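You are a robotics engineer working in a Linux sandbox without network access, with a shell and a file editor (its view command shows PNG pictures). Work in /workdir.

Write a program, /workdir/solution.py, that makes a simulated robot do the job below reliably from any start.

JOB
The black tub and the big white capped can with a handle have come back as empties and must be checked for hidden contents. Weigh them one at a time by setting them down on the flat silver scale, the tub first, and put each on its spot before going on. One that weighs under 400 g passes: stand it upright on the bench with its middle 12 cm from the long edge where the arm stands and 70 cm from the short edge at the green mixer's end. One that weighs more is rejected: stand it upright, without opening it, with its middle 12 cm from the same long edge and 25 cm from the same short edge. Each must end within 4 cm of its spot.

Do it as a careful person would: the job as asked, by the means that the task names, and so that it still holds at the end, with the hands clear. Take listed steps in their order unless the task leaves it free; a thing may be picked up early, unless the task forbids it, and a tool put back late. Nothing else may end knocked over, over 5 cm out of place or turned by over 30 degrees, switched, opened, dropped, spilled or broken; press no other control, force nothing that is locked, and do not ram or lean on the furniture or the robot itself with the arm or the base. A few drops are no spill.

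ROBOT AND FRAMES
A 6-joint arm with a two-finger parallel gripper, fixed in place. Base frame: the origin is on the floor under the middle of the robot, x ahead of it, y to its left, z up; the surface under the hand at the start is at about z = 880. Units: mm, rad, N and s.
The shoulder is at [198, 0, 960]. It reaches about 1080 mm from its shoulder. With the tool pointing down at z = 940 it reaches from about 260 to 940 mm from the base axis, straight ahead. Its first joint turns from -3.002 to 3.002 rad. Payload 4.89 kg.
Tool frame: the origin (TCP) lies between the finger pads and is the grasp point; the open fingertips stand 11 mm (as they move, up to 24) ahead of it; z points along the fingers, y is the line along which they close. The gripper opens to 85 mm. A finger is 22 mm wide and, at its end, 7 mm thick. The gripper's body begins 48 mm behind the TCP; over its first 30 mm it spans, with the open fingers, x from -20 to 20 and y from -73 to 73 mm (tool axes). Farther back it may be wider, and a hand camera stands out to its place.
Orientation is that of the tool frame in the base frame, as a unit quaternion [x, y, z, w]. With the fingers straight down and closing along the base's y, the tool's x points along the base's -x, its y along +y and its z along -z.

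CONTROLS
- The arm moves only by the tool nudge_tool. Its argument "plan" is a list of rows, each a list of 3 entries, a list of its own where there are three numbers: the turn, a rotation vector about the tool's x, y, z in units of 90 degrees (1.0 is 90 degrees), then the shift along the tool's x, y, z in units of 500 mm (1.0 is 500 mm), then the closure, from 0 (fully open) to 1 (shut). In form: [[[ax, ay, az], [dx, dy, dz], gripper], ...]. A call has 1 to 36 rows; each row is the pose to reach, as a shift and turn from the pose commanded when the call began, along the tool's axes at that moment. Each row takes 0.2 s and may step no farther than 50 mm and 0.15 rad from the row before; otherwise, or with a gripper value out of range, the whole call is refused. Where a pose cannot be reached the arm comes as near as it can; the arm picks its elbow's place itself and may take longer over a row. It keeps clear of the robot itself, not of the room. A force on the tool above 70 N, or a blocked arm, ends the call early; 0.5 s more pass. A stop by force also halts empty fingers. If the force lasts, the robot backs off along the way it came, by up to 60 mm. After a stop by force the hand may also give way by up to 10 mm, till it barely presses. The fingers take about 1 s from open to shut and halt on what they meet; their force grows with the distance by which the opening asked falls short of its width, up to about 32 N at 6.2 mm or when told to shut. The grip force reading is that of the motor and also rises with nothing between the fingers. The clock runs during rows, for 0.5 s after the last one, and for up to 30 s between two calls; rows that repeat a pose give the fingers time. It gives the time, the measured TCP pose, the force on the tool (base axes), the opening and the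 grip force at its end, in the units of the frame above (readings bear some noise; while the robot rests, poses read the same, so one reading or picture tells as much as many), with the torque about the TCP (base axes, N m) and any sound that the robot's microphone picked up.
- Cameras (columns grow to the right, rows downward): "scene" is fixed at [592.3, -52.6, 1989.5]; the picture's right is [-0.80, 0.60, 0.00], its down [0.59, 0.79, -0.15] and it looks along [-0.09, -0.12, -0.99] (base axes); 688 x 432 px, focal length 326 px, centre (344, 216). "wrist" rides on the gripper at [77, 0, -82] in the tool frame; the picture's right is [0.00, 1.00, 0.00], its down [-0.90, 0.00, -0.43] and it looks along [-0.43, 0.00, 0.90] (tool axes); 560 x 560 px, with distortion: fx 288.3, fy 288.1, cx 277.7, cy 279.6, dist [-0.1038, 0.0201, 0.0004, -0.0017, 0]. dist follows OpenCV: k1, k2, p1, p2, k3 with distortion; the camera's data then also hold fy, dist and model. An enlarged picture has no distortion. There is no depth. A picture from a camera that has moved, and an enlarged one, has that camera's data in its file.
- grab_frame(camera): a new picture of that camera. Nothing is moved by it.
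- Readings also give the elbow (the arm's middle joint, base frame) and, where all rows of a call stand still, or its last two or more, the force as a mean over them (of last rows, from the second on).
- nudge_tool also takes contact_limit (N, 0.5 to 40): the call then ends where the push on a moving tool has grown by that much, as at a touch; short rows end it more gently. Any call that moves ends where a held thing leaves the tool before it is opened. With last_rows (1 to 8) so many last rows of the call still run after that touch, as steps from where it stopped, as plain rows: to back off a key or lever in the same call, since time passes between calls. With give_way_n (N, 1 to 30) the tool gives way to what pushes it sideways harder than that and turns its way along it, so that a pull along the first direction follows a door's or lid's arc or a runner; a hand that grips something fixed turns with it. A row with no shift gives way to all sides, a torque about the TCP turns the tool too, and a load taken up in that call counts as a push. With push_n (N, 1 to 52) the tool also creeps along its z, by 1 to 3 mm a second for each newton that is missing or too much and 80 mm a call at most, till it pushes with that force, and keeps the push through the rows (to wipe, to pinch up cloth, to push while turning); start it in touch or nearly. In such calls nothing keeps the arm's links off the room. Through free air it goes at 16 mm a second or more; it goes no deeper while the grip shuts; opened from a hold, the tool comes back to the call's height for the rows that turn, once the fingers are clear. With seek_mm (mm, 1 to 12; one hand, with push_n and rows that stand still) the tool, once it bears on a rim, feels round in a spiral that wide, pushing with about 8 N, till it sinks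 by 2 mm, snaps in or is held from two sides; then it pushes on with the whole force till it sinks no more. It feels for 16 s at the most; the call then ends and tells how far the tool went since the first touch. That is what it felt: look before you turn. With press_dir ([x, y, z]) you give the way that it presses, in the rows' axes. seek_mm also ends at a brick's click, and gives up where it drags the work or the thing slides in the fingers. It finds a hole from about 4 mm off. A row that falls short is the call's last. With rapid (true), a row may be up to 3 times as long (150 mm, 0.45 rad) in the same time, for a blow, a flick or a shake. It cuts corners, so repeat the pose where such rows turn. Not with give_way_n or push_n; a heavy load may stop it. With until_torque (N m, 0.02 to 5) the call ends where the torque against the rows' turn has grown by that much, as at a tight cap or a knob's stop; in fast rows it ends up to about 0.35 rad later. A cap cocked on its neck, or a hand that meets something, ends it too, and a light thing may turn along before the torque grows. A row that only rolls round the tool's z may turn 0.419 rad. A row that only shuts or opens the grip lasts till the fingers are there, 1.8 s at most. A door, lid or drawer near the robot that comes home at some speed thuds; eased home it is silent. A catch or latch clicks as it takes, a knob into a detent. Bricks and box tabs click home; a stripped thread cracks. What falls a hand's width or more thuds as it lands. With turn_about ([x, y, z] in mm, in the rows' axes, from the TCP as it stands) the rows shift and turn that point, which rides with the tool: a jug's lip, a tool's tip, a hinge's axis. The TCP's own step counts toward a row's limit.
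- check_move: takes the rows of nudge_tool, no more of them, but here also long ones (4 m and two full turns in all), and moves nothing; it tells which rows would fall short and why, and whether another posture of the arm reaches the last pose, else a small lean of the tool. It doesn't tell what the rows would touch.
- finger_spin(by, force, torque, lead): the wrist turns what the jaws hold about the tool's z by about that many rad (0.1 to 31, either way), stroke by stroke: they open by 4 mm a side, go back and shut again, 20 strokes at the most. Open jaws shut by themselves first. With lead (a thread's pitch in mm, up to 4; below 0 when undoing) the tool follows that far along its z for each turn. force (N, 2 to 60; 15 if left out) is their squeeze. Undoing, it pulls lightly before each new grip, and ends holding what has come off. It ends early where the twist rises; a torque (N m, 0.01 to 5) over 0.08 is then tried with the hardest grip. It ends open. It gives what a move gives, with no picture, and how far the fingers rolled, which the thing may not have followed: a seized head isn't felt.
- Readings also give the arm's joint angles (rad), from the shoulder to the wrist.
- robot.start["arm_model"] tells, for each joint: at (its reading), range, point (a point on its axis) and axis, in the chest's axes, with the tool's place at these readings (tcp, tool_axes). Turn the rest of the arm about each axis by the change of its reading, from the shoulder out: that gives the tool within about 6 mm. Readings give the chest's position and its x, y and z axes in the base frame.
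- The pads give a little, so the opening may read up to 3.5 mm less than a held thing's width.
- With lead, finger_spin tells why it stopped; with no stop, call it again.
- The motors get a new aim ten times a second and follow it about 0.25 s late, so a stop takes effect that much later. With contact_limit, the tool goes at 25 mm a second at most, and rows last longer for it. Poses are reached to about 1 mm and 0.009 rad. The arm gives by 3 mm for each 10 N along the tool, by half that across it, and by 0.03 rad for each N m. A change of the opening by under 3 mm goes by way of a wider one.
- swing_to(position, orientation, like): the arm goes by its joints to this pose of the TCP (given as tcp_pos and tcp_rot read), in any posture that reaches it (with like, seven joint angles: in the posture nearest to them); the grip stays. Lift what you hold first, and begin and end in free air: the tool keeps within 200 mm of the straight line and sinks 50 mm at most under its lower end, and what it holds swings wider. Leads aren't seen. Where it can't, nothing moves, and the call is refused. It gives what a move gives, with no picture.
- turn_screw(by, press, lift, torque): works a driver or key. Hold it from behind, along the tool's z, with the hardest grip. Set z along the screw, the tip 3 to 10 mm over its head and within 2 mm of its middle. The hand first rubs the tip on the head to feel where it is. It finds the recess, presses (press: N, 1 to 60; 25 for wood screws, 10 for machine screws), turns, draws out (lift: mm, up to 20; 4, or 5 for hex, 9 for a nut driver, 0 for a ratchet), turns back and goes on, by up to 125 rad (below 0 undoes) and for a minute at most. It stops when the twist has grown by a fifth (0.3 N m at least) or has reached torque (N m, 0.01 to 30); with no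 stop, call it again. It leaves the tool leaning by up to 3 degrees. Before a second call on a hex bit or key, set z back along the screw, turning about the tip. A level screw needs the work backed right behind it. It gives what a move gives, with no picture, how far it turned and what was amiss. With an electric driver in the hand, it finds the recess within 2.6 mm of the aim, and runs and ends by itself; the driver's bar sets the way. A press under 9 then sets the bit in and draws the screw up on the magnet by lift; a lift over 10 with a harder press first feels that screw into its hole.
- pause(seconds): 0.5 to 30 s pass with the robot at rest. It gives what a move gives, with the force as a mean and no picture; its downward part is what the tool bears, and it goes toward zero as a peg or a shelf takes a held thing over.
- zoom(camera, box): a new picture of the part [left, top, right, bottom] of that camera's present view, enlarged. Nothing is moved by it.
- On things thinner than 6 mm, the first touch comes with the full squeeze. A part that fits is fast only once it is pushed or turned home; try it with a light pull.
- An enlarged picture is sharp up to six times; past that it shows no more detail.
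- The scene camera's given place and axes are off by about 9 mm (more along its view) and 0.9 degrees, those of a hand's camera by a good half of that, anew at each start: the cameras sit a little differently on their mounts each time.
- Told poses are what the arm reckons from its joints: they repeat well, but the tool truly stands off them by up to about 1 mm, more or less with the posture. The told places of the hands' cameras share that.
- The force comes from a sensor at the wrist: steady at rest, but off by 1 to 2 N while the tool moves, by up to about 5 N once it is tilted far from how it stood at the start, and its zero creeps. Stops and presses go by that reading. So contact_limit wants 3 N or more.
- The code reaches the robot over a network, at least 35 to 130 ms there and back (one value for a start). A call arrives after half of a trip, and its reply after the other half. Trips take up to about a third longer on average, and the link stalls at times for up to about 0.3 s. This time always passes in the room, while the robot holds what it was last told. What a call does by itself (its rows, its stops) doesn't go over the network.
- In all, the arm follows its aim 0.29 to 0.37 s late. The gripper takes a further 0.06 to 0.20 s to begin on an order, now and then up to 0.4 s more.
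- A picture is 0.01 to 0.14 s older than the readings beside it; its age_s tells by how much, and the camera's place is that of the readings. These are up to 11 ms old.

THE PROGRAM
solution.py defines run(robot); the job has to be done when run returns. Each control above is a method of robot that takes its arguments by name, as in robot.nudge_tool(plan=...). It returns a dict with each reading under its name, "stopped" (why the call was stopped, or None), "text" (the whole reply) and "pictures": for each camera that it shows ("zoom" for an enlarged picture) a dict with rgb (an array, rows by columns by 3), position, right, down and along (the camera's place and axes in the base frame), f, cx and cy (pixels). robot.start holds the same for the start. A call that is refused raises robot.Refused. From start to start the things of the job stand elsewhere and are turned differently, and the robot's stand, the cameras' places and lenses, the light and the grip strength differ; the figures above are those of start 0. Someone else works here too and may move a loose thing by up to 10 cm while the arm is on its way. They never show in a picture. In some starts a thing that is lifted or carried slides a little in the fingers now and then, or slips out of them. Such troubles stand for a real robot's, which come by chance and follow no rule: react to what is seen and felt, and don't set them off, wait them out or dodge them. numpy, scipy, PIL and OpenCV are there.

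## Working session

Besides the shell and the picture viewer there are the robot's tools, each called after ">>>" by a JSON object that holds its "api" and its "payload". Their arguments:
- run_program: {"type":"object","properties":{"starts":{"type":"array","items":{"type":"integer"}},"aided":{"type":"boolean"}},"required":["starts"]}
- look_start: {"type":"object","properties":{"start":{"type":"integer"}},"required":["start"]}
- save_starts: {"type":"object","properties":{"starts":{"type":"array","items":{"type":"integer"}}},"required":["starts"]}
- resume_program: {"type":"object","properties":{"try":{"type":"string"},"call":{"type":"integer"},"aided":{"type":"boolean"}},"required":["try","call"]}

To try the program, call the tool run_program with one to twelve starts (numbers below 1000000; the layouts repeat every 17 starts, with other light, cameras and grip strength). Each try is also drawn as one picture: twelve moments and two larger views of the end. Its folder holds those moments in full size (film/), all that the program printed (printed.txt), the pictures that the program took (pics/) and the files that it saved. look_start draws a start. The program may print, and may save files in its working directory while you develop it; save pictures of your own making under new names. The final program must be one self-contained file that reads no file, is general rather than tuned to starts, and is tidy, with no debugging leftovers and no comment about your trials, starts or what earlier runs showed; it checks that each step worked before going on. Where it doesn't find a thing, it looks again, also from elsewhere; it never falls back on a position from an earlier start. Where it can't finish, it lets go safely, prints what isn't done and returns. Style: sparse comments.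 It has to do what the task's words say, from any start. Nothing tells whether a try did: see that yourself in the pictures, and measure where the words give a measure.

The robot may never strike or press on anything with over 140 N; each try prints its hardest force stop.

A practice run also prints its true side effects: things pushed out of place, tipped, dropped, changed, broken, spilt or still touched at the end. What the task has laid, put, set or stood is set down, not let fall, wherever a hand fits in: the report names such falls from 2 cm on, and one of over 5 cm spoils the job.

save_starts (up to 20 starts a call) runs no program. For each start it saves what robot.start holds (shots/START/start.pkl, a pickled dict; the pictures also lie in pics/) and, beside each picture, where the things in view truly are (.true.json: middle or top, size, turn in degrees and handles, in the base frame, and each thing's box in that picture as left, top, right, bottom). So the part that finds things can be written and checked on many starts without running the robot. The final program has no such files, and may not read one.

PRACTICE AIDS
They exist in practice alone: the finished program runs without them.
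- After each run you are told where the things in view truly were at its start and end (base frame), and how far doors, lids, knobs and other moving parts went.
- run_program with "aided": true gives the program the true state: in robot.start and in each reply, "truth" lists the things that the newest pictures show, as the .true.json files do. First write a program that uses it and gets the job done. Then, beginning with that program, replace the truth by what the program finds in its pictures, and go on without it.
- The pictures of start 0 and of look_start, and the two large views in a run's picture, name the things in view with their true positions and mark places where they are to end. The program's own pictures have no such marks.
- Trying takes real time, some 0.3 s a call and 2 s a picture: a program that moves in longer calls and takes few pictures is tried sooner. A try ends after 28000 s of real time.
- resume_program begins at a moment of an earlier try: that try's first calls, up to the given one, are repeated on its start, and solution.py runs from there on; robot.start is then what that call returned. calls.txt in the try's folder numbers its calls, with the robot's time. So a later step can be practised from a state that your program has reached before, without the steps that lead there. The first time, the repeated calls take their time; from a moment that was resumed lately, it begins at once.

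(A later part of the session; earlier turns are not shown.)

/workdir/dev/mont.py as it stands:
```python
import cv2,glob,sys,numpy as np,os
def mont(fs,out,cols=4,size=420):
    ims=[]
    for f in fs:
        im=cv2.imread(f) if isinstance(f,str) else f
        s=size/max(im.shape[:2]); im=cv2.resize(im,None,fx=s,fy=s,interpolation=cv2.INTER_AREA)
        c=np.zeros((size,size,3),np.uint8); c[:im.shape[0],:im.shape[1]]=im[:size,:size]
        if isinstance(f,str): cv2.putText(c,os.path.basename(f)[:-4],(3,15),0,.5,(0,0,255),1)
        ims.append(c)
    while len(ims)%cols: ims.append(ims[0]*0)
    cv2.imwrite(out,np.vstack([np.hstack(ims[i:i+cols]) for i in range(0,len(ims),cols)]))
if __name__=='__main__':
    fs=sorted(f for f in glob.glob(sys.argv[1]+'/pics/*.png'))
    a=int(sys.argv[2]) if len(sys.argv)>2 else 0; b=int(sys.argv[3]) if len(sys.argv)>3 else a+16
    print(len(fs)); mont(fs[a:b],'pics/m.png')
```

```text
truly, parts that move: belt start button slides from 0 (shut) to 4 (open) mm: -0 at the start, -0 to -0 on the way, -0 at the end; belt stop button slides from 0 (shut) to 4 (open) mm: -0 at the start, -0 to -0 on the way, -0 at the end; belt direction switch turns from -35 (shut) to 35 (open) degrees: -35 at the start, -35 to -35 on the way, -35 at the end; belt speed switch turns from -35 (shut) to 35 (open) degrees: -35 at the start, -35 to -35 on the way, -35 at the end; emergency stop slides from 0 (shut) to 7 (open) mm: 0 at the start, 0 to 0 on the way, 0 at the end; kitchen scale tare button slides from 0 (shut) to 2 (open) mm: -0 at the start, -0 to -0 on the way, -0 at the end; feed power switch turns from 0 (shut) to 90 (open) degrees: 90 at the start, 90 to 90 on the way, 90 at the end; mixer switch turns from -60 (shut) to 60 (open) degrees: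 -60 at the start, -60 to -60 on the way, -60 at the end
o [ 378. -318. 1400.] -> [378.0, -317.8, 1400.7] F [0.0, -0.2, -0.2] T [0.02, 0.0, 0.0] gap 85.3 0.1 None []
go [ 552.  -87. 1380.] -> [551.9, -86.6, 1381.1] F [-0.3, 0.0, 0.3] T [0.0, -0.05, -0.01] gap 85.3 0.2 None []
go [ 575. -219. 1300.] -> [575.5, -219.2, 1300.1] F [0.1, -0.1, 0.3] T [0.0, 0.01, 0.0] gap 85.3 0.1 None []
go [ 550. -411. 1290.] -> [549.3, -411.6, 1289.9] F [0.3, 0.5, 0.4] T [-0.06, 0.05, -0.01] gap 85.3 0.1 None []
go [ 381. -459. 1300.] -> [381.7, -458.0, 1298.5] F [0.1, 0.0, 0.0] T [0.01, 0.02, -0.01] gap 85.3 0.0 None []
{'stopped': None, 'text': 'would fall short: row 2, 3 (row 2: joint 3 at its end (1 is at the shoulder); short by 301.0 mm and 0.0 rad; another posture of the arm reaches the last pose)', 'would fall short': 'row 2, 3 (row 2: joint 3 at its end (1 is at the shoulder); short by 301.0 mm and 0.0 rad; another posture of the arm reaches the last pose)', 'truth': [{'name': 'mortar tub', 'centre': [87.0, -558.0, 928.0], 'size': [164.0, 160.0, 95.0], 'yaw': 146.0, 'tilt': 0, 'foot_top_z': [880.0, 975.0]}, {'name': 'kitchen scale pan', 'top': [560.0, -575.0, 898.0], 'size': [176.0, 150.0], 'yaw': -135.0}, {'name': 'bench front strip', 'top': [265.0, -378.0, 880.0], 'size': [1600.0, 240.0], 'yaw': -135.0}, {'name': 'deionised water jug', 'centre': [610.0, -62.0, 1014.0], 'size': [170.0, 118.0, 268.0], 'yaw': -109.0, 'tilt': 0, 'foot_top_z': [880.0, 1148.0], 'handles': [[586.0, -128.0, 1051.0]]}, {'name': 'kitchen scale tare button', 'centre': [440.0, -547.0, 899.0], 'handles': [[440.0, -547.0, 901.0]], 'moves': 'slides', 'axis': [0.0, 0.0, -1.0], 'now': -0.0, 'shut_open': [0.0, 2.0]}], 'pictures': {}}
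{'stopped': None, 'text': 'every row is in reach', 'every row is in reach': '', 'truth': [{'name': 'mortar tub', 'centre': [87.0, -558.0, 928.0], 'size': [164.0, 160.0, 95.0], 'yaw': 146.0, 'tilt': 0, 'foot_top_z': [880.0, 975.0]}, {'name': 'kitchen scale pan', 'top': [560.0, -575.0, 898.0], 'size': [176.0, 150.0], 'yaw': -135.0}, {'name': 'bench front strip', 'top': [265.0, -378.0, 880.0], 'size': [1600.0, 240.0], 'yaw': -135.0}, {'name': 'deionised water jug', 'centre': [610.0, -62.0, 1014.0], 'size': [170.0, 118.0, 268.0], 'yaw': -109.0, 'tilt': 0, 'foot_top_z': [880.0, 1148.0], 'handles': [[586.0, -128.0, 1051.0]]}, {'name': 'kitchen scale tare button', 'centre': [440.0, -547.0, 899.0], 'handles': [[440.0, -547.0, 901.0]], 'moves': 'slides', 'axis': [0.0, 0.0, -1.0], 'now': -0.0, 'shut_open': [0.0, 2.0]}], 'pictures': {}}

start 12: the program ran to its end; ended at 20 s after 16 calls; force stops 0; side effects: none; picture: runs/008_start12/film.png
truly, at the start (base frame, mm): mortar tub middle [285.0, -390.0, 928.0], turned -35.0 degrees; kitchen scale pan top [570.0, -457.0, 898.0], turned -135.0 degrees; bench front strip top [301.0, -343.0, 880.0], turned -135.0 degrees; deionised water jug middle [511.0, -44.0, 1014.0], turned -135.0 degrees; belt start button middle [211.0, -714.0, 943.0], slid to -0.0 (shut 0.0, open 4.0); belt stop button middle [164.0, -761.0, 943.0], slid to -0.0 (shut 0.0, open 4.0); belt direction switch middle [255.0, -759.0, 944.0], turned to -35.0 degrees (shut -35.0, open 35.0); belt speed switch middle [209.0, -805.0, 944.0], turned to -35.0 degrees (shut -35.0, open 35.0); gauging trowel middle [-88.0, -696.0, 908.0], turned -135.0 degrees; emergency stop middle [311.0, -815.0, 961.0], slid to 0.0 (shut 0.0, open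 7.0); kitchen scale tare button middle [450.0, -428.0, 899.0], slid to -0.0 (shut 0.0, open 2.0)
truly, at the end (base frame, mm): mortar tub middle [285.0, -390.0, 928.0], turned -35.0 degrees; kitchen scale pan top [570.0, -457.0, 898.0], turned -135.0 degrees; bench front strip top [301.0, -343.0, 880.0], turned -135.0 degrees; deionised water jug middle [511.0, -44.0, 1014.0], turned -135.0 degrees; kitchen scale tare button middle [450.0, -428.0, 899.0], slid to -0.0 (shut 0.0, open 2.0); kitchen scale middle [557.0, -444.0, 889.0], turned -135.0 degrees
truly, parts that move: belt start button slides from 0 (shut) to 4 (open) mm: -0 at the start, -0 to -0 on the way, -0 at the end; belt stop button slides from 0 (shut) to 4 (open) mm: -0 at the start, -0 to -0 on the way, -0 at the end; belt direction switch turns from -35 (shut) to 35 (open) degrees: -35 at the start, -35 to -35 on the way, -35 at the end; belt speed switch turns from -35 (shut) to 35 (open) degrees: -35 at the start, -35 to -35 on the way, -35 at the end; emergency stop slides from 0 (shut) to 7 (open) mm: 0 at the start, 0 to 0 on the way, 0 at the end; kitchen scale tare button slides from 0 (shut) to 2 (open) mm: -0 at the start, -0 to -0 on the way, -0 at the end; mixer switch turns from -60 (shut) to 60 (open) degrees: -60 at the start, -60 to -60 on the way, -60 at the end; plasticiser pump slides from 0 (shut) to 13 (open) mm: -0 at the start, -0 to -0 on the way, -0 at the end
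 -0.08, 0.0] gap 85.1 0.0 None []
go [ 550. -411. 1290.] -> [550.3, -411.4, 1290.2] F [-0.4, 0.8, 0.8] T [-0.12, -0.05, -0.02] gap 85.1 0.0 None []
go [ 381. -459. 1300.] -> [380.6, -458.7, 1300.0] F [0.1, -0.5, 0.4] T [0.09, 0.01, 0.0] gap 85.1 0.0 None []
{'stopped': None, 'text': 'would fall short: row 2, 3 (row 2: joint 3 at its end (1 is at the shoulder); short by 301.0 mm and 0.0 rad; another posture of the arm reaches the last pose)', 'would fall short': 'row 2, 3 (row 2: joint 3 at its end (1 is at the shoulder); short by 301.0 mm and 0.0 rad; another posture of the arm reaches the last pose)', 'truth': [{'name': 'mortar tub', 'centre': [285.0, -390.0, 928.0], 'size': [164.0, 160.0, 95.0], 'yaw': -35.0, 'tilt': 0, 'foot_top_z': [880.0, 975.0]}, {'name': 'kitchen scale pan', 'top': [570.0, -457.0, 898.0], 'size': [176.0, 150.0], 'yaw': -135.0}, {'name': 'bench front strip', 'top': [301.0, -343.0, 880.0], 'size': [1600.0, 240.0], 'yaw': -135.0}, {'name': 'deionised water jug', 'centre': [511.0, -44.0, 1014.0], 'size': [170.0, 118.0, 268.0], 'yaw': -135.0, 'tilt': 0, 'foot_top_z': [880.0, 1148.0], 'handles': [[462.0, -94.0, 1051.0]]}, {'name': 'kitchen scale tare button', 'centre': [450.0, -428.0, 899.0], 'handles': [[450.0, -428.0, 901.0]], 'moves': 'slides', 'axis': [0.0, 0.0, -1.0], 'now': -0.0, 'shut_open': [0.0, 2.0]}, {'name': 'kitchen scale', 'centre': [557.0, -444.0, 889.0], 'size': [200.0, 230.0, 18.0], 'yaw': -135.0, 'tilt': 0, 'foot_top_z': [880.0, 898.0]}], 'pictures': {}}
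{'stopped': None, 'text': 'every row is in reach', 'every row is in reach': '', 'truth': [{'name': 'mortar tub', 'centre': [285.0, -390.0, 928.0], 'size': [164.0, 160.0, 95.0], 'yaw': -35.0, 'tilt': 0, 'foot_top_z': [880.0, 975.0]}, {'name': 'kitchen scale pan', 'top': [570.0, -457.0, 898.0], 'size': [176.0, 150.0], 'yaw': -135.0}, {'name': 'bench front strip', 'top': [301.0, -343.0, 880.0], 'size': [1600.0, 240.0], 'yaw': -135.0}, {'name': 'deionised water jug', 'centre': [511.0, -44.0, 1014.0], 'size': [170.0, 118.0, 268.0], 'yaw': -135.0, 'tilt': 0, 'foot_top_z': [880.0, 1148.0], 'handles': [[462.0, -94.0, 1051.0]]}, {'name': 'kitchen scale tare button', 'centre': [450.0, -428.0, 899.0], 'handles': [[450.0, -428.0, 901.0]], 'moves': 'slides', 'axis': [0.0, 0.0, -1.0], 'now': -0.0, 'shut_open': [0.0, 2.0]}, {'name': 'kitchen scale', 'centre': [557.0, -444.0, 889.0], 'size': [200.0, 230.0, 18.0], 'yaw': -135.0, 'tilt': 0, 'foot_top_z': [880.0, 898.0]}], 'pictures': {}}

start 15: the program ran to its end; ended at 21 s after 16 calls; force stops 0; side effects: none; picture: runs/008_start15/film.png
truly, at the start (base frame, mm): mortar tub middle [178.0, -443.0, 928.0], turned 52.0 degrees; kitchen scale pan top [646.0, -532.0, 898.0], turned -135.0 degrees; bench front strip top [265.0, -308.0, 880.0], turned -135.0 degrees; deionised water jug middle [513.0, -78.0, 1014.0], turned -102.0 degrees; lid middle [513.0, -78.0, 1140.0], turned -102.0 degrees
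truly, at the end (base frame, mm): mortar tub middle [178.0, -443.0, 928.0], turned 52.0 degrees; kitchen scale pan top [646.0, -532.0, 898.0], turned -135.0 degrees; bench front strip top [265.0, -308.0, 880.0], turned -135.0 degrees; deionised water jug middle [513.0, -78.0, 1014.0], turned -102.0 degrees; kitchen scale tare button middle [526.0, -504.0, 899.0], slid to -0.0 (shut 0.0, open 2.0); lid middle [513.0, -78.0, 1140.0], turned -102.0 degrees
truly, parts that move: mixer switch turns from -60 (shut) to 60 (open) degrees: -60 at the start, -60 to -60 on the way, -60 at the end; plasticiser pump slides from 0 (shut) to 13 (open) mm: -0 at the start, -0 to -0 on the way, -0 at the end; kitchen scale tare button slides from 0 (shut) to 2 (open) mm: -0 at the start, -0 to -0 on the way, -0 at the end
.4, 0.6, 0.3] T [-0.08, -0.07, 0.0] gap 85.3 0.0 None []
go [ 550. -411. 1290.] -> [550.8, -412.3, 1289.7] F [0.1, 0.2, -0.3] T [-0.04, 0.02, 0.0] gap 85.3 0.1 None []
go [ 381. -459. 1300.] -> [381.2, -458.2, 1299.4] F [0.2, 0.1, 0.1] T [-0.01, 0.04, 0.0] gap 85.3 0.0 None []
{'stopped': None, 'text': 'would fall short: row 2, 3 (row 2: joint 3 at its end (1 is at the shoulder); short by 301.0 mm and 0.0 rad; another posture of the arm reaches the last pose)', 'would fall short': 'row 2, 3 (row 2: joint 3 at its end (1 is at the shoulder); short by 301.0 mm and 0.0 rad; another posture of the arm reaches the last pose)', 'truth': [{'name': 'mortar tub', 'centre': [178.0, -443.0, 928.0], 'size': [164.0, 160.0, 95.0], 'yaw': 52.0, 'tilt': 0, 'foot_top_z': [880.0, 975.0]}, {'name': 'kitchen scale pan', 'top': [646.0, -532.0, 898.0], 'size': [176.0, 150.0], 'yaw': -135.0}, {'name': 'bench front strip', 'top': [265.0, -308.0, 880.0], 'size': [1600.0, 240.0], 'yaw': -135.0},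 {'name': 'deionised water jug', 'centre': [513.0, -78.0, 1014.0], 'size': [170.0, 118.0, 268.0], 'yaw': -102.0, 'tilt': 0, 'foot_top_z': [880.0, 1148.0], 'handles': [[499.0, -146.0, 1051.0]]}, {'name': 'kitchen scale tare button', 'centre': [526.0, -504.0, 899.0], 'handles': [[526.0, -504.0, 901.0]], 'moves': 'slides', 'axis': [0.0, 0.0, -1.0], 'now': -0.0, 'shut_open': [0.0, 2.0]}, {'name': 'lid', 'centre': [513.0, -78.0, 1140.0], 'size': [48.0, 48.0, 22.0], 'yaw': -102.0, 'tilt': 0, 'foot_top_z': [1129.0, 1151.0]}], 'pictures': {}}
{'stopped': None, 'text': 'every row is in reach', 'every row is in reach': '', 'truth': [{'name': 'mortar tub', 'centre': [178.0, -443.0, 928.0], 'size': [164.0, 160.0, 95.0], 'yaw': 52.0, 'tilt': 0, 'foot_top_z': [880.0, 975.0]}, {'name': 'kitchen scale pan', 'top': [646.0, -532.0, 898.0], 'size': [176.0, 150.0], 'yaw': -135.0}, {'name': 'bench front strip', 'top': [265.0, -308.0, 880.0], 'size': [1600.0, 240.0], 'yaw': -135.0}, {'name': 'deionised water jug', 'centre': [513.0, -78.0, 1014.0], 'size': [170.0, 118.0, 268.0], 'yaw': -102.0, 'tilt': 0, 'foot_top_z': [880.0, 1148.0], 'handles': [[499.0, -146.0, 1051.0]]}, {'name': 'kitchen scale tare button', 'centre': [526.0, -504.0, 899.0], 'handles': [[526.0, -504.0, 901.0]], 'moves': 'slides', 'axis': [0.0, 0.0, -1.0], 'now': -0.0, 'shut_open': [0.0, 2.0]}, {'name': 'lid', 'centre': [513.0, -78.0, 1140.0], 'size': [48.0, 48.0, 22.0], 'yaw': -102.0, 'tilt': 0, 'foot_top_z': [1129.0, 1151.0]}], 'pictures': {}}

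start 16: the program ran to its end; ended at 18 s after 16 calls; force stops 0; side effects: none; picture: runs/008_start16/film.png
truly, at the start (base frame, mm): mortar tub middle [390.0, -456.0, 928.0], turned 22.0 degrees; kitchen scale pan top [730.0, -617.0, 898.0], turned -135.0 degrees; bench front strip top [336.0, -378.0, 880.0], turned -135.0 degrees; deionised water jug middle [597.0, -139.0, 1014.0], turned 32.0 degrees; gauging trowel middle [-53.0, -732.0, 908.0], turned -135.0 degrees; belt start button middle [246.0, -750.0, 943.0], slid to -0.0 (shut 0.0, open 4.0); belt stop button middle [199.0, -796.0, 943.0], slid to -0.0 (shut 0.0, open 4.0)
truly, at the end (base frame, mm): mortar tub middle [390.0, -456.0, 928.0], turned 22.0 degrees; kitchen scale pan top [730.0, -617.0, 898.0], turned -135.0 degrees; bench front strip top [336.0, -378.0, 880.0], turned -135.0 degrees; deionised water jug middle [597.0, -139.0, 1014.0], turned 32.0 degrees; lid middle [597.0, -139.0, 1140.0], turned 32.0 degrees
truly, parts that move: belt start button slides from 0 (shut) to 4 (open) mm: -0 at the start, -0 to -0 on the way, -0 at the end; belt stop button slides from 0 (shut) to 4 (open) mm: -0 at the start, -0 to -0 on the way, -0 at the end; kitchen scale tare button slides from 0 (shut) to 2 (open) mm: -0 at the start, -0 to -0 on the way, -0 at the end
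6. -435. 1400.] -> [120.7, -457.9, 1258.8] F [0.1, -0.3, -0.2] T [0.04, 0.02, 0.0] gap 85.1 0.2 None []
go [ 378. -318. 1400.] -> [378.5, -317.8, 1400.1] F [-0.7, -0.2, -0.1] T [0.05, -0.07, -0.05] gap 85.1 0.0 None []
go [ 552.  -87. 1380.] -> [552.6, -87.2, 1380.6] F [-0.3, -0.3, 0.3] T [0.04, -0.03, 0.0] gap 85.1 0.1 None []
go [ 575. -219. 1300.] -> [575.1, -218.8, 1300.7] F [-0.3, -0.2, -0.4] T [0.03, -0.04, 0.01] gap 85.1 0.0 None []
go [ 550. -411. 1290.] -> [551.3, -411.4, 1290.5] F [0.2, -0.1, -0.4] T [0.01, 0.02, 0.01] gap 85.1 0.1 None []
go [ 381. -459. 1300.] -> [381.5, -458.8, 1299.3] F [-0.1, 0.0, -0.5] T [0.01, -0.03, 0.0] gap 85.1 0.1 None []
{'stopped': None, 'text': 'would fall short: row 2, 3 (row 2: joint 3 at its end (1 is at the shoulder); short by 301.0 mm and 0.0 rad; another posture of the arm reaches the last pose)', 'would fall short': 'row 2, 3 (row 2: joint 3 at its end (1 is at the shoulder); short by 301.0 mm and 0.0 rad; another posture of the arm reaches the last pose)', 'truth': [{'name': 'mortar tub', 'centre': [390.0, -456.0, 928.0], 'size': [164.0, 160.0, 95.0], 'yaw': 22.0, 'tilt': 0, 'foot_top_z': [880.0, 975.0]}, {'name': 'kitchen scale pan', 'top': [730.0, -617.0, 898.0], 'size': [176.0, 150.0], 'yaw': -135.0}, {'name': 'bench front strip', 'top': [336.0, -378.0, 880.0], 'size': [1600.0, 240.0], 'yaw': -135.0}, {'name': 'deionised water jug', 'centre': [597.0, -139.0, 1014.0], 'size': [170.0, 118.0, 268.0], 'yaw': 32.0, 'tilt': 0, 'foot_top_z': [880.0, 1148.0], 'handles': [[655.0, -101.0, 1051.0]]}, {'name': 'lid', 'centre': [597.0, -139.0, 1140.0], 'size': [48.0, 48.0, 22.0], 'yaw': 32.0, 'tilt': 0, 'foot_top_z': [1129.0, 1151.0]}], 'pictures': {}}
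{'stopped': None, 'text': 'every row is in reach', 'every row is in reach': '', 'truth': [{'name': 'mortar tub', 'centre': [390.0, -456.0, 928.0], 'size': [164.0, 160.0, 95.0], 'yaw': 22.0, 'tilt': 0, 'foot_top_z': [880.0, 975.0]}, {'name': 'kitchen scale pan', 'top': [730.0, -617.0, 898.0], 'size': [176.0, 150.0], 'yaw': -135.0}, {'name': 'bench front strip', 'top': [336.0, -378.0, 880.0], 'size': [1600.0, 240.0], 'yaw': -135.0}, {'name': 'deionised water jug', 'centre': [597.0, -139.0, 1014.0], 'size': [170.0, 118.0, 268.0], 'yaw': 32.0, 'tilt': 0, 'foot_top_z': [880.0, 1148.0], 'handles': [[655.0, -101.0, 1051.0]]}, {'name': 'lid', 'centre': [597.0, -139.0, 1140.0], 'size': [48.0, 48.0, 22.0], 'yaw': 32.0, 'tilt': 0, 'foot_top_z': [1129.0, 1151.0]}], 'pictures': {}}
```

```bash
cd /workdir && cat > dev/vis.py <<'EOF'
import numpy as np, cv2, pickle, glob, json
from scipy.spatial.transform import Rotation as Rot
from scipy.optimize import least_squares
from scipy import ndimage as ndi

class View:
    def __init__(self, picture, fix=None):
        self.rgb = np.asarray(picture['rgb'])[:, :, :3]
        self.given_pos = np.array(picture['position'], float)
        axes = np.array([picture['right'], picture['down'], picture['along']], float).T
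        self.given_axes = Rot.from_matrix(axes).as_matrix()
        f = picture['f']
        self.K = np.array([[f, 0, picture['cx']], [0, picture.get('fy', f), picture['cy']], [0, 0, 1.0]])
        self.dist = np.array(picture.get('dist', np.zeros(5)), float)
        self.correct(np.zeros(6) if fix is None else fix)
        self.valid = np.ones(self.rgb.shape[:2], bool)

    def correct(self, fix):
        self.pos = self.given_pos + self.given_axes @ fix[:3]
        self.axes = self.given_axes @ Rot.from_rotvec(fix[3:6]).as_matrix()

    def project(self, points):
        c = (np.asarray(points, float) - self.pos) @ self.axes
        z = np.maximum(c[..., 2], 1e-3)
        x, y = c[..., 0] / z, c[..., 1] / z
        r2 = x * x + y * y
        k1, k2, p1, p2, k3 = self.dist
        q = np.minimum(r2, 3.5)
        s = 1 + q * (k1 + q * (k2 + q * k3))
        xd = x * s + 2 * p1 * x * y + p2 * (q + 2 * x * x) * (r2 < 3.5)
        yd = y * s + 2 * p2 * x * y + p1 * (q + 2 * y * y) * (r2 < 3.5)
        px = np.stack([xd * self.K[0, 0] + self.K[0, 2], yd * self.K[1, 1] + self.K[1, 2]], -1)
        px[(r2 >= 3.5) | (c[..., 2] <= 0)] = -1e4
        return px

    def bearings(self, pixels):
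        pts = np.asarray(pixels, float).reshape(-1, 1, 2)
        n = cv2.undistortPointsIter(pts, self.K, self.dist, None, None, (cv2.TERM_CRITERIA_COUNT, 20, 0))[:, 0]
        n = np.c_[n, np.ones(len(n))]
        return n / np.linalg.norm(n, axis=1, keepdims=True)

    def on_plane(self, pixels, z):
        d = self.bearings(pixels) @ self.axes.T
        return self.pos + d * ((z - self.pos[2]) / d[:, 2:])

    def sample(self, image, points):
        px = self.project(points).astype(np.float32)
        seen = cv2.remap(self.valid.astype(np.uint8), px[..., 0], px[..., 1], cv2.INTER_NEAREST) > 0
        return cv2.remap(image, px[..., 0], px[..., 1], cv2.INTER_LINEAR, borderMode=cv2.BORDER_REPLICATE), seen

def hand_mask():
    m=np.ones((560,560),np.uint8)
    poly=np.array([[0,395],[70,385],[120,315],[200,315],[205,400],[215,470],[345,470],[355,400],[360,315],[440,315],[490,385],[560,395],[560,560],[0,560]])
    cv2.fillPoly(m,[poly],0)
    return m>0

def calibrate(views, z0=880., verbose=False):
    sift = cv2.SIFT_create(1500, contrastThreshold=0.012)
    feats = []
    for v in views:
        grey = cv2.cvtColor(v.rgb, cv2.COLOR_RGB2GRAY)
        keys, desc = sift.detectAndCompute(grey, v.valid.astype(np.uint8))
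        feats.append((v.bearings([k.pt for k in keys]), desc))
    I, J, A, B = [], [], [], []
    for i in range(len(views)):
        for j in range(i):
            for m, n in cv2.BFMatcher().knnMatch(feats[i][1], feats[j][1], k=2):
                if m.distance < 0.75 * n.distance:
                    I.append(i); J.append(j); A.append(feats[i][0][m.queryIdx]); B.append(feats[j][0][m.trainIdx])
    I, J, A, B = map(np.array, (I, J, A, B))
    def rays(fix):
        for v in views: v.correct(fix)
        pos, axes = np.array([v.pos for v in views]), np.array([v.axes for v in views])
        return pos[I], np.einsum('nij,nj->ni', axes[I], A), pos[J], np.einsum('nij,nj->ni', axes[J], B)
    def gaps(x):
        p, a, q, b = rays(x)
        base = (q - p) / np.linalg.norm(q - p, axis=1, keepdims=True)
        na, nb = np.cross(base, a), np.cross(base, b)
        across = 290 * np.sum(na * b, 1) / np.sqrt(np.sum(na * na + nb * nb, 1))
        pa = p + a * ((x[6] - p[:, 2]) / a[:, 2])[:, None]
        pb = q + b * ((x[6] - q[:, 2]) / b[:, 2])[:, None]
        return across, (pa - pb)[:, :2]
    x = np.r_[np.zeros(6), z0]
    x0=x.copy()
    prior = np.array([6, 6, 6, .01, .01, .01, 3])
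    for gate, flat, scale in ((14, 0, 3), (4, 25, 1), (1.5, 6, .5), (1.2, 3.5, .4)):
        across, plane = gaps(x)
        good = np.abs(across) < gate
        level = good & (np.linalg.norm(plane, axis=1) < flat)
        def cost(y):
            across, plane = gaps(y)
            return np.r_[across[good], plane[level].ravel() / 3, (y - x0) / prior * .5]
        x = least_squares(cost, x, loss='cauchy', f_scale=scale, x_scale=prior).x
        if verbose: print(good.sum(), level.sum(), len(good), x[:3].round(1), np.degrees(x[3:6]).round(2), x[6].round(1), np.median(np.abs(gaps(x)[0][good])).round(2))
    rays(x)
    return x, good.sum(), level.sum()

def load(run):
    log=pickle.load(open(run+'/log.pkl','rb'))
    T={}
    for tag,r in log:
        for t in r.get('truth',[]): T.setdefault(t['name'],t)
    return log,T
U=np.array([1,1,0])/2**.5; V=np.array([1,-1,0])/2**.5
def corner(T): return np.array(T['bench front strip']['top'])+830*U-130*V
def grid(T,z=880,res=2.,a=(-80,1300),b=(-60,720)):
    aa,bb=np.meshgrid(np.arange(a[1],a[0],-res),np.arange(b[0],b[1],res))
    o=corner(T); P=o-aa[...,None]*U+bb[...,None]*V; P[...,2]=z
    return P
EOF
cat > dev/t1.py <<'EOF'
import sys; sys.path.insert(0,'dev')
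from vis import *
import time
for run in sorted(glob.glob('runs/008_*')):
    log,T=load(run)
    vs=[View(r['pictures']['wrist']) for t,r in log if t=='survey']
    for v in vs: v.valid=hand_mask()
    t=time.time(); x,g,l=calibrate(vs,verbose=False)
    print(run,x[:3].round(1),np.degrees(x[3:6]).round(2),x[6].round(1),g,l,round(time.time()-t,1))
    pickle.dump(x,open(run+'/fix.pkl','wb'))
    P=grid(T); ims=[]
    for v in vs:
        im,s=v.sample(v.rgb,P); im[~s]=0; ims.append(im[...,::-1])
    cv2.imwrite(run+'/ortho.png',np.vstack([np.hstack(ims[i:i+2]) for i in (0,2,4)]))
EOF
python3 dev/t1.py
```

```text
runs/008_start0 [2.6 0.4 7. ] [ 0.11 -0.5  -0.08] 879.2 941 443 0.5
runs/008_start1 [-3.8 -1.5 -3.2] [-0.11 -0.06 -0.38] 879.9 1251 674 0.5
runs/008_start11 [-2.4 -3.5 -1.6] [ 0.44 -0.01  0.14] 881.2 1328 737 0.5
runs/008_start12 [-7.8 -4.4  5.8] [-0.07 -0.13 -0.15] 880.4 713 272 0.5
runs/008_start15 [ 7.4 -3.6 -3. ] [ 0.51 -0.18  0.5 ] 880.8 697 356 0.5
runs/008_start16 [ 3.  -2.8 -2.5] [-0.42 -0.1  -0.38] 882.7 1071 524 0.5
runs/008_start2 [-2.8 -2.4 -4.8] [ 0.15  0.08 -0.76] 880.5 598 296 0.5
runs/008_start3 [-1.9  1.   7.3] [-0.53  0.07  0.3 ] 881.5 1179 601 0.5
runs/008_start4 [ 1.5  3.8 11.1] [-0.04  0.2  -0.25] 880.9 946 522 0.5
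runs/008_start5 [ 2.5  0.1 -9.6] [ 0.21 -0.08 -0.03] 879.7 1749 1357 0.5
runs/008_start7 [2.5 1.4 7.2] [ 0.16 -0.36  0.6 ] 878.6 1094 437 0.5
runs/008_start9 [-3.5 -1.9 -4.6] [-0.92  0.05  0.  ] 880.6 932 495 0.5
```

View /workdir/runs/008_start7/ortho.png

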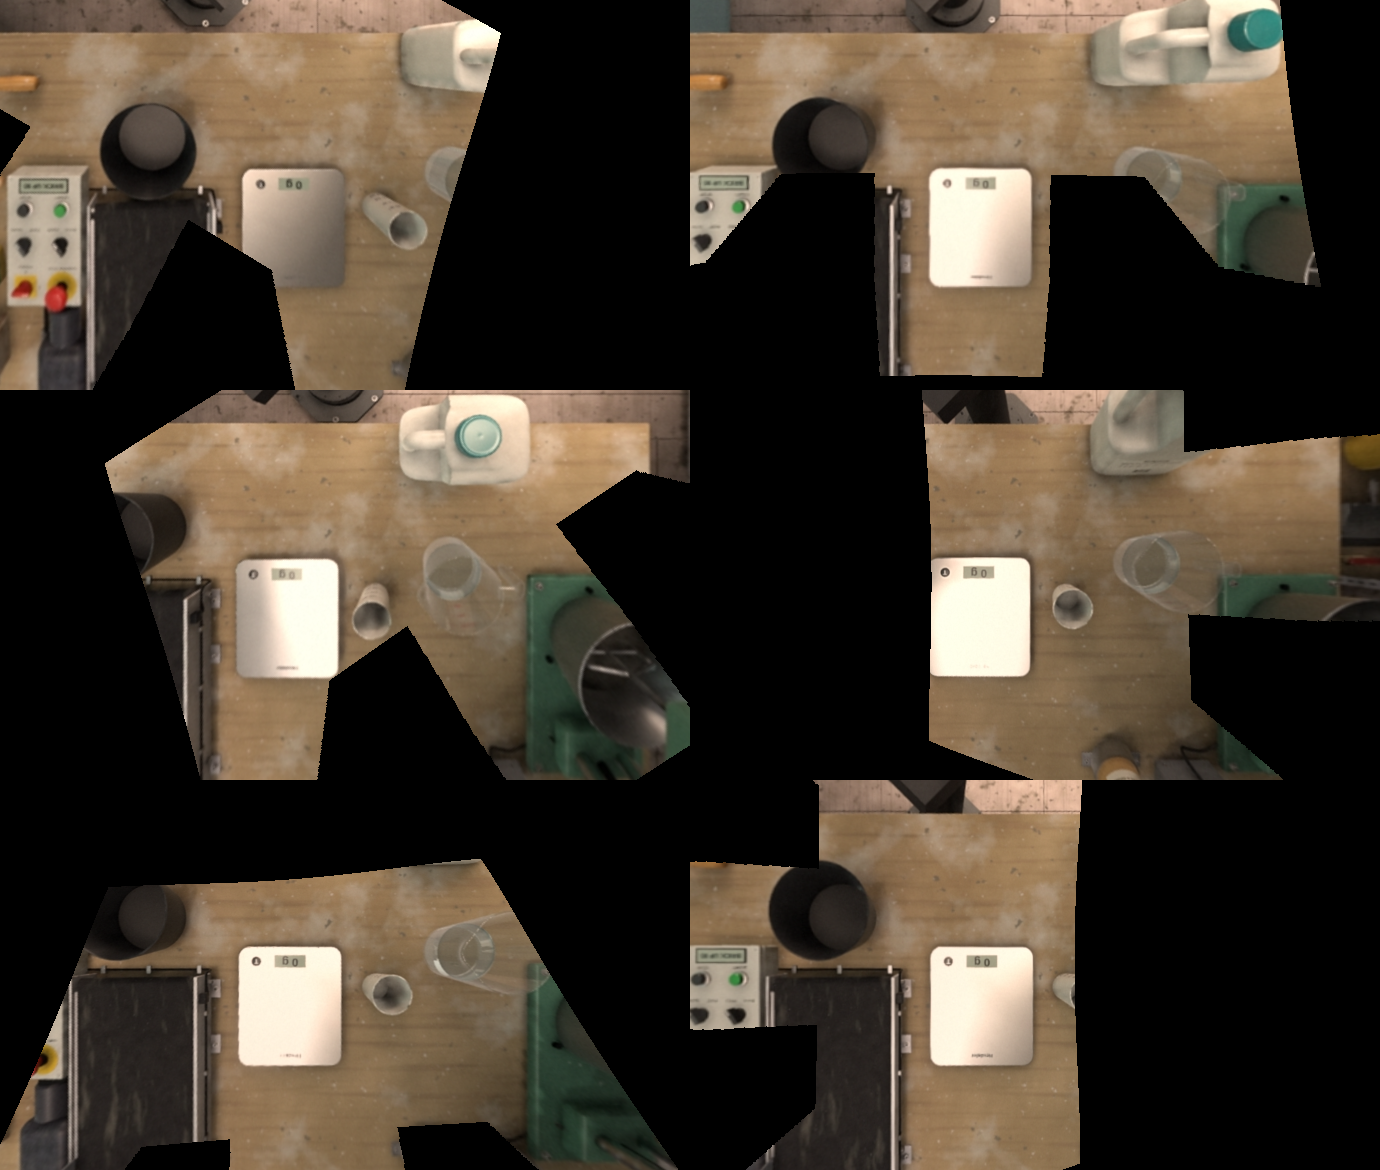

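```bash
cd /workdir && cat > dev/t2.py <<'EOF'
import sys; sys.path.insert(0,'dev')
from vis import *
out=[]
for run in sorted(glob.glob('runs/008_*')):
    log,T=load(run); x=pickle.load(open(run+'/fix.pkl','rb'))
    vs=[View(r['pictures']['wrist'],x) for t,r in log if t=='survey']
    P=grid(T,res=2.5,a=(-60,1200),b=(-40,660)); Y=[]
    inner=np.zeros(P.shape[:2],bool); inner[30:120,40:-40]=True
    s_=''
    for v in vs:
        v.valid=hand_mask()
        f=cv2.GaussianBlur(v.rgb.astype(np.float32),(0,0),1.2)+8
        im,s=v.sample(f,P)
        y=np.log(im[...,1]/im[...,2])*.5+np.log(im[...,0]/im[...,2])*.5
        s_+=' %.2f'%(np.percentile(y[s&inner],70) if (s&inner).any() else 0)
        y[~s]=-1; Y.append(y)
    y=np.max(Y,0); ref=np.percentile(y[inner],70)
    print(run,s_)
    im=cv2.applyColorMap(np.clip((y-ref+0.45)/.6*255,0,255).astype(np.uint8),cv2.COLORMAP_TURBO)
    cv2.putText(im,run[-7:],(3,15),0,.5,(255,255,255),1); out.append(im)
cv2.imwrite('pics/m.png',np.vstack([np.hstack(out[i:i+3]) for i in range(0,12,3)]))
EOF
python3 dev/t2.py
```

```text
runs/008_start0  0.25 0.25 0.25 0.25 0.27 0.26
runs/008_start1  0.23 0.23 0.24 0.24 0.22 0.25
runs/008_start11  0.26 0.26 0.27 0.27 0.26 0.27
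runs/008_start12  0.23 0.26 0.26 0.27 0.25 0.25
runs/008_start15  0.31 0.34 0.35 0.36 0.34 0.34
runs/008_start16  0.24 0.26 0.27 0.28 0.24 0.25
runs/008_start2  0.29 0.29 0.30 0.30 0.26 0.30
runs/008_start3  0.24 0.25 0.26 0.27 0.18 0.25
runs/008_start4  0.26 0.26 0.26 0.27 0.26 0.25
runs/008_start5  0.32 0.32 0.33 0.35 0.32 0.34
runs/008_start7  0.41 0.42 0.42 0.43 0.41 0.42
runs/008_start9  0.37 0.38 0.39 0.39 0.38 0.38
```

View /workdir/pics/m.png

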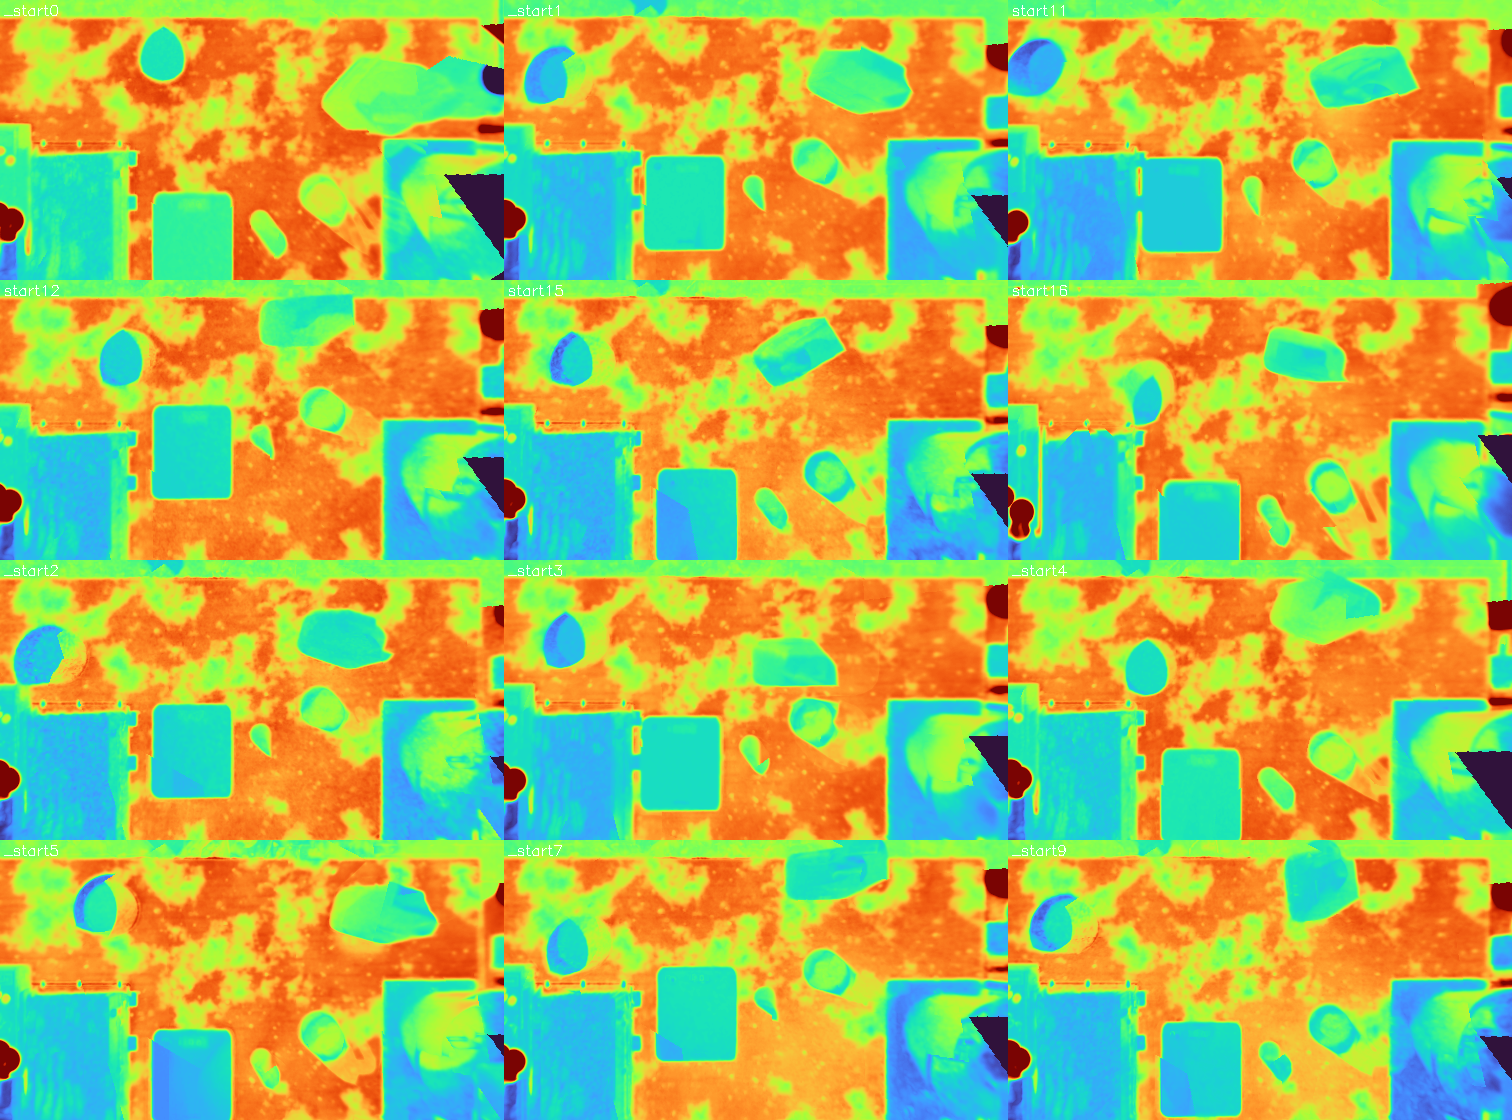

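```bash
cd /workdir && cat > dev/t3.py <<'EOF'
import sys; sys.path.insert(0,'dev')
from vis import *
out=[]
def blur(a,s): return cv2.GaussianBlur(a,(0,0),s)
for run in sorted(glob.glob('runs/008_*')):
    log,T=load(run); x=pickle.load(open(run+'/fix.pkl','rb'))
    vs=[View(r['pictures']['wrist'],x) for t,r in log if t=='survey']
    P=grid(T,res=2.5,a=(-60,1200),b=(-40,660),z=x[6]); F=[];S=[];D=[]
    for v in vs:
        v.valid=hand_mask()
        im,s=v.sample(v.rgb.astype(np.float32),P)
        l=np.log(blur(im,1.3)+8)
        L=l.mean(2); y=(l[...,0]+l[...,1])/2-l[...,2]
        F.append(np.dstack([L,y])); S.append(cv2.erode(s.astype(np.uint8),np.ones((5,5)))>0)
        d=v.pos-P; D.append(d[...,:2]/d[...,2:])
    best=np.full(P.shape[:2],9.,np.float32)
    for i in range(len(vs)):
        for j in range(i):
            s=S[i]&S[j]&(np.linalg.norm(D[i]-D[j],axis=2)>.3)
            if s.sum()<500: continue
            d=F[i]-F[j]
            d-=np.median(d[s],0)
            w=(s&(np.abs(d[...,0])<.25)&(np.abs(d[...,1])<.08)).astype(np.float32)
            d-=blur(d*w[...,None],14)/(blur(w,14)[...,None]+.02)
            e=np.sqrt(blur(d[...,0]**2+(2*d[...,1])**2,3))
            best=np.where(s,np.minimum(best,e),best)
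    im=cv2.applyColorMap(np.clip(best/.08*255,0,255).astype(np.uint8),cv2.COLORMAP_TURBO)
    cv2.putText(im,run[-7:],(3,15),0,.5,(255,255,255),1); out.append(im)
cv2.imwrite('pics/m.png',np.vstack([np.hstack(out[i:i+3]) for i in range(0,12,3)]))
EOF
python3 dev/t3.py
```

```text
(no output)
```

View /workdir/pics/m.png

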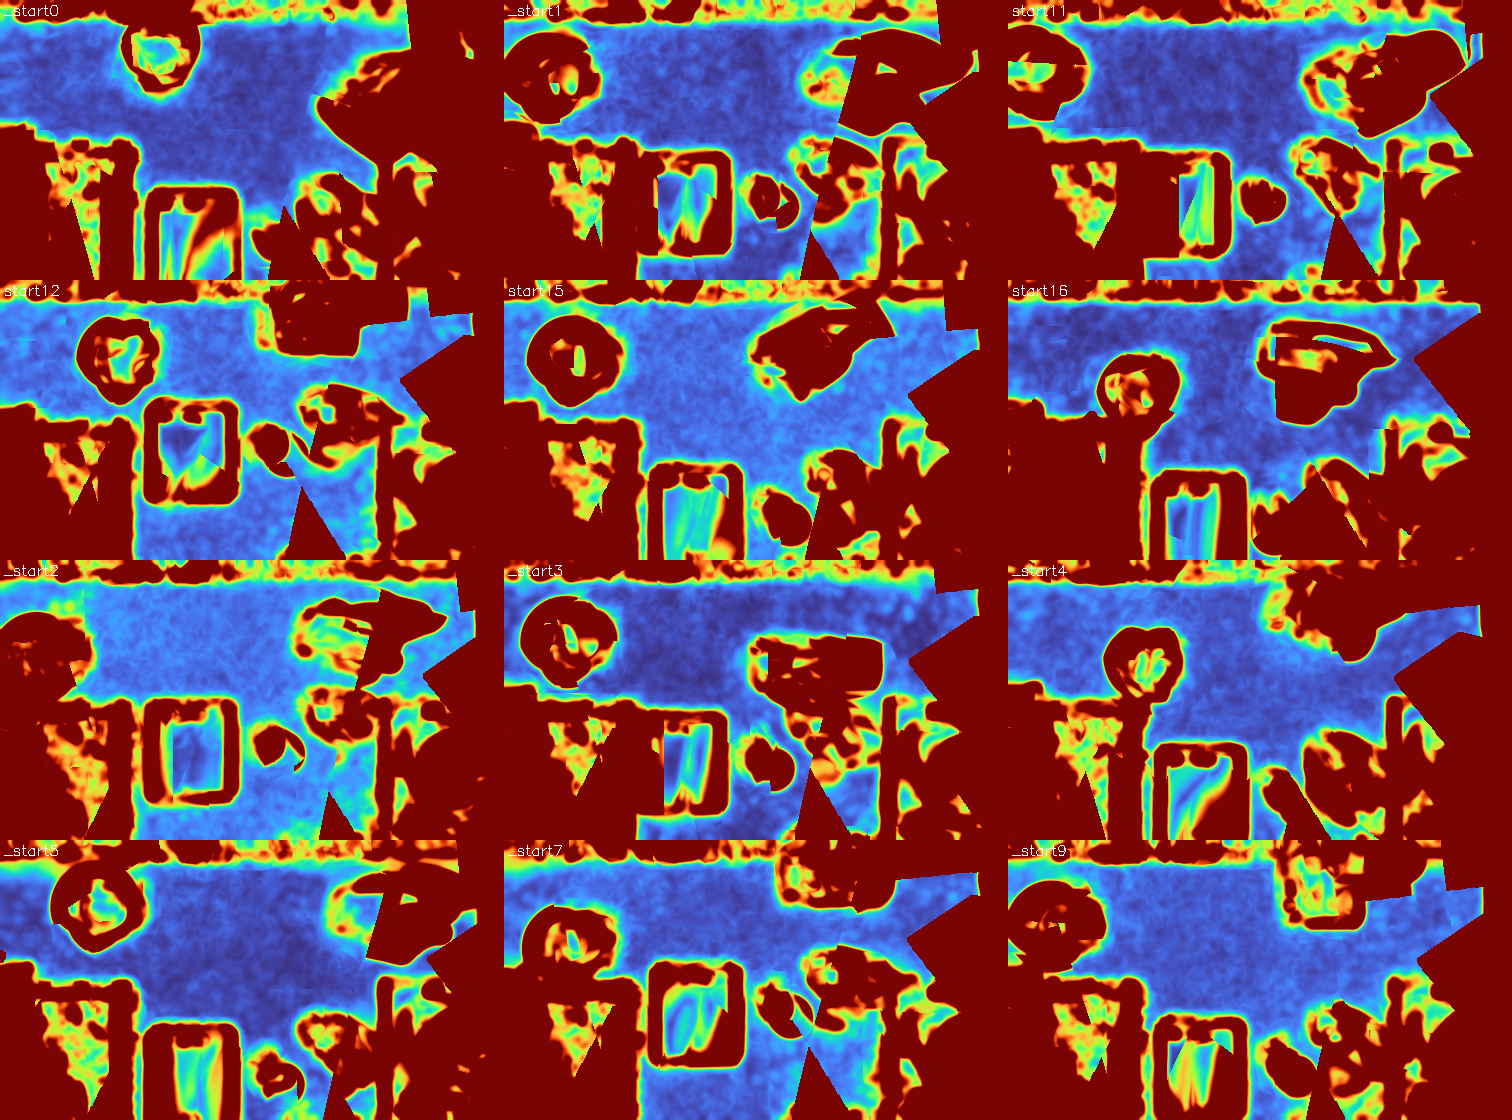

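```bash
cd /workdir && cat > dev/t4.py <<'EOF'
import sys; sys.path.insert(0,'dev')
from vis import *
from mont import mont
log=pickle.load(open('runs/004_start13/e1.pkl','rb')); log2=pickle.load(open('runs/005_start13/e2.pkl','rb'))
T={t['name']:t for t in log[0][1]['truth']}
vs=[View(r['pictures']['wrist']) for t,r in log if 'wrist' in r['pictures']]
for v in vs: v.valid=hand_mask()
x,g,l=calibrate(vs,verbose=True)
v2=[View(r['pictures'].get('wrist') or r['pictures']['zoom'],x) for t,r in log2]
jug=np.array(T['deionised water jug']['centre']); yaw=np.radians(T['deionised water jug']['yaw']); jug[2]=880
R=Rot.from_euler('z',yaw).as_matrix()
def rr(x0,x1,hy,r,z):
    pts=[]
    for cx,cy,a0 in ((x1-r,hy-r,0),(x0+r,hy-r,90),(x0+r,r-hy,180),(x1-r,r-hy,270)):
        for a in np.radians(np.linspace(a0,a0+90,5)): pts.append([cx+r*np.cos(a),cy+r*np.sin(a),z])
    return np.array(pts)
def dense(p): 
    p=np.vstack([p,p[:1]]); return np.vstack([np.linspace(a,b,6) for a,b in zip(p[:-1],p[1:])])
def draw(v,curves,c,half,S=3):
    im=cv2.resize(v.rgb[...,::-1],None,fx=S,fy=S,interpolation=cv2.INTER_CUBIC)
    for cu in curves: cv2.polylines(im,[((v.project(dense(cu))+.5)*S-.5).round().astype(np.int32)],True,(0,0,255),1)
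    p=(v.project(c[None])[0]*S).astype(int); h=half*S
    return im[max(p[1]-h,0):p[1]+h,max(p[0]-h,0):p[0]+h]
t=np.linspace(0,2*np.pi,40); circ=lambda r,z:np.c_[r*np.cos(t),r*np.sin(t),z+0*t]
cur=[c@R.T+jug for c in (rr(-85,85,59,22,6),rr(-85,85,59,22,125),rr(-85,35,59,22,205),circ(24,249),circ(24,271))]
ims=[draw(vs[i],cur,jug+[0,0,150],130) for i in (1,2,3,4,5,6)]
tub=np.array([291,-404,880.]); cur=[circ(81,95)+tub,circ(70,0)+tub]
ims+=[draw(vs[1],cur,tub+[0,0,50],70),draw(v2[0],cur,tub+[0,0,50],130)]
pan=np.array(T['kitchen scale pan']['top'])
aa,bb=np.meshgrid(np.arange(-140,140,.5),np.arange(-160,120,.5)); P=pan+aa[...,None]*U+bb[...,None]*V
im,_=v2[6].sample(v2[6].rgb,P); im=im[...,::-1].copy()
for k in range(0,560,40): im[k,::4]=(0,0,255); im[::4,k]=(0,0,255)
ims.append(im)
mont(ims,'pics/m.png',3,560)
EOF
python3 dev/t4.py; fc-list | head -20; python3 -c "import PIL; print(PIL.__version__)"
```

```text
1975 0 2452 [-2.4  3.3 -9.8] [0.51 0.34 0.49] 880.0 0.23
1908 851 2452 [-2.3  1.5 -8.9] [0.43 0.37 0.47] 884.4 0.23
1854 668 2452 [-2.   1.1 -8.6] [0.4  0.34 0.48] 883.9 0.21
1834 624 2452 [-1.9  1.  -8.5] [0.4  0.34 0.48] 883.8 0.21
12.3.0bash: fc-list: command not found
```

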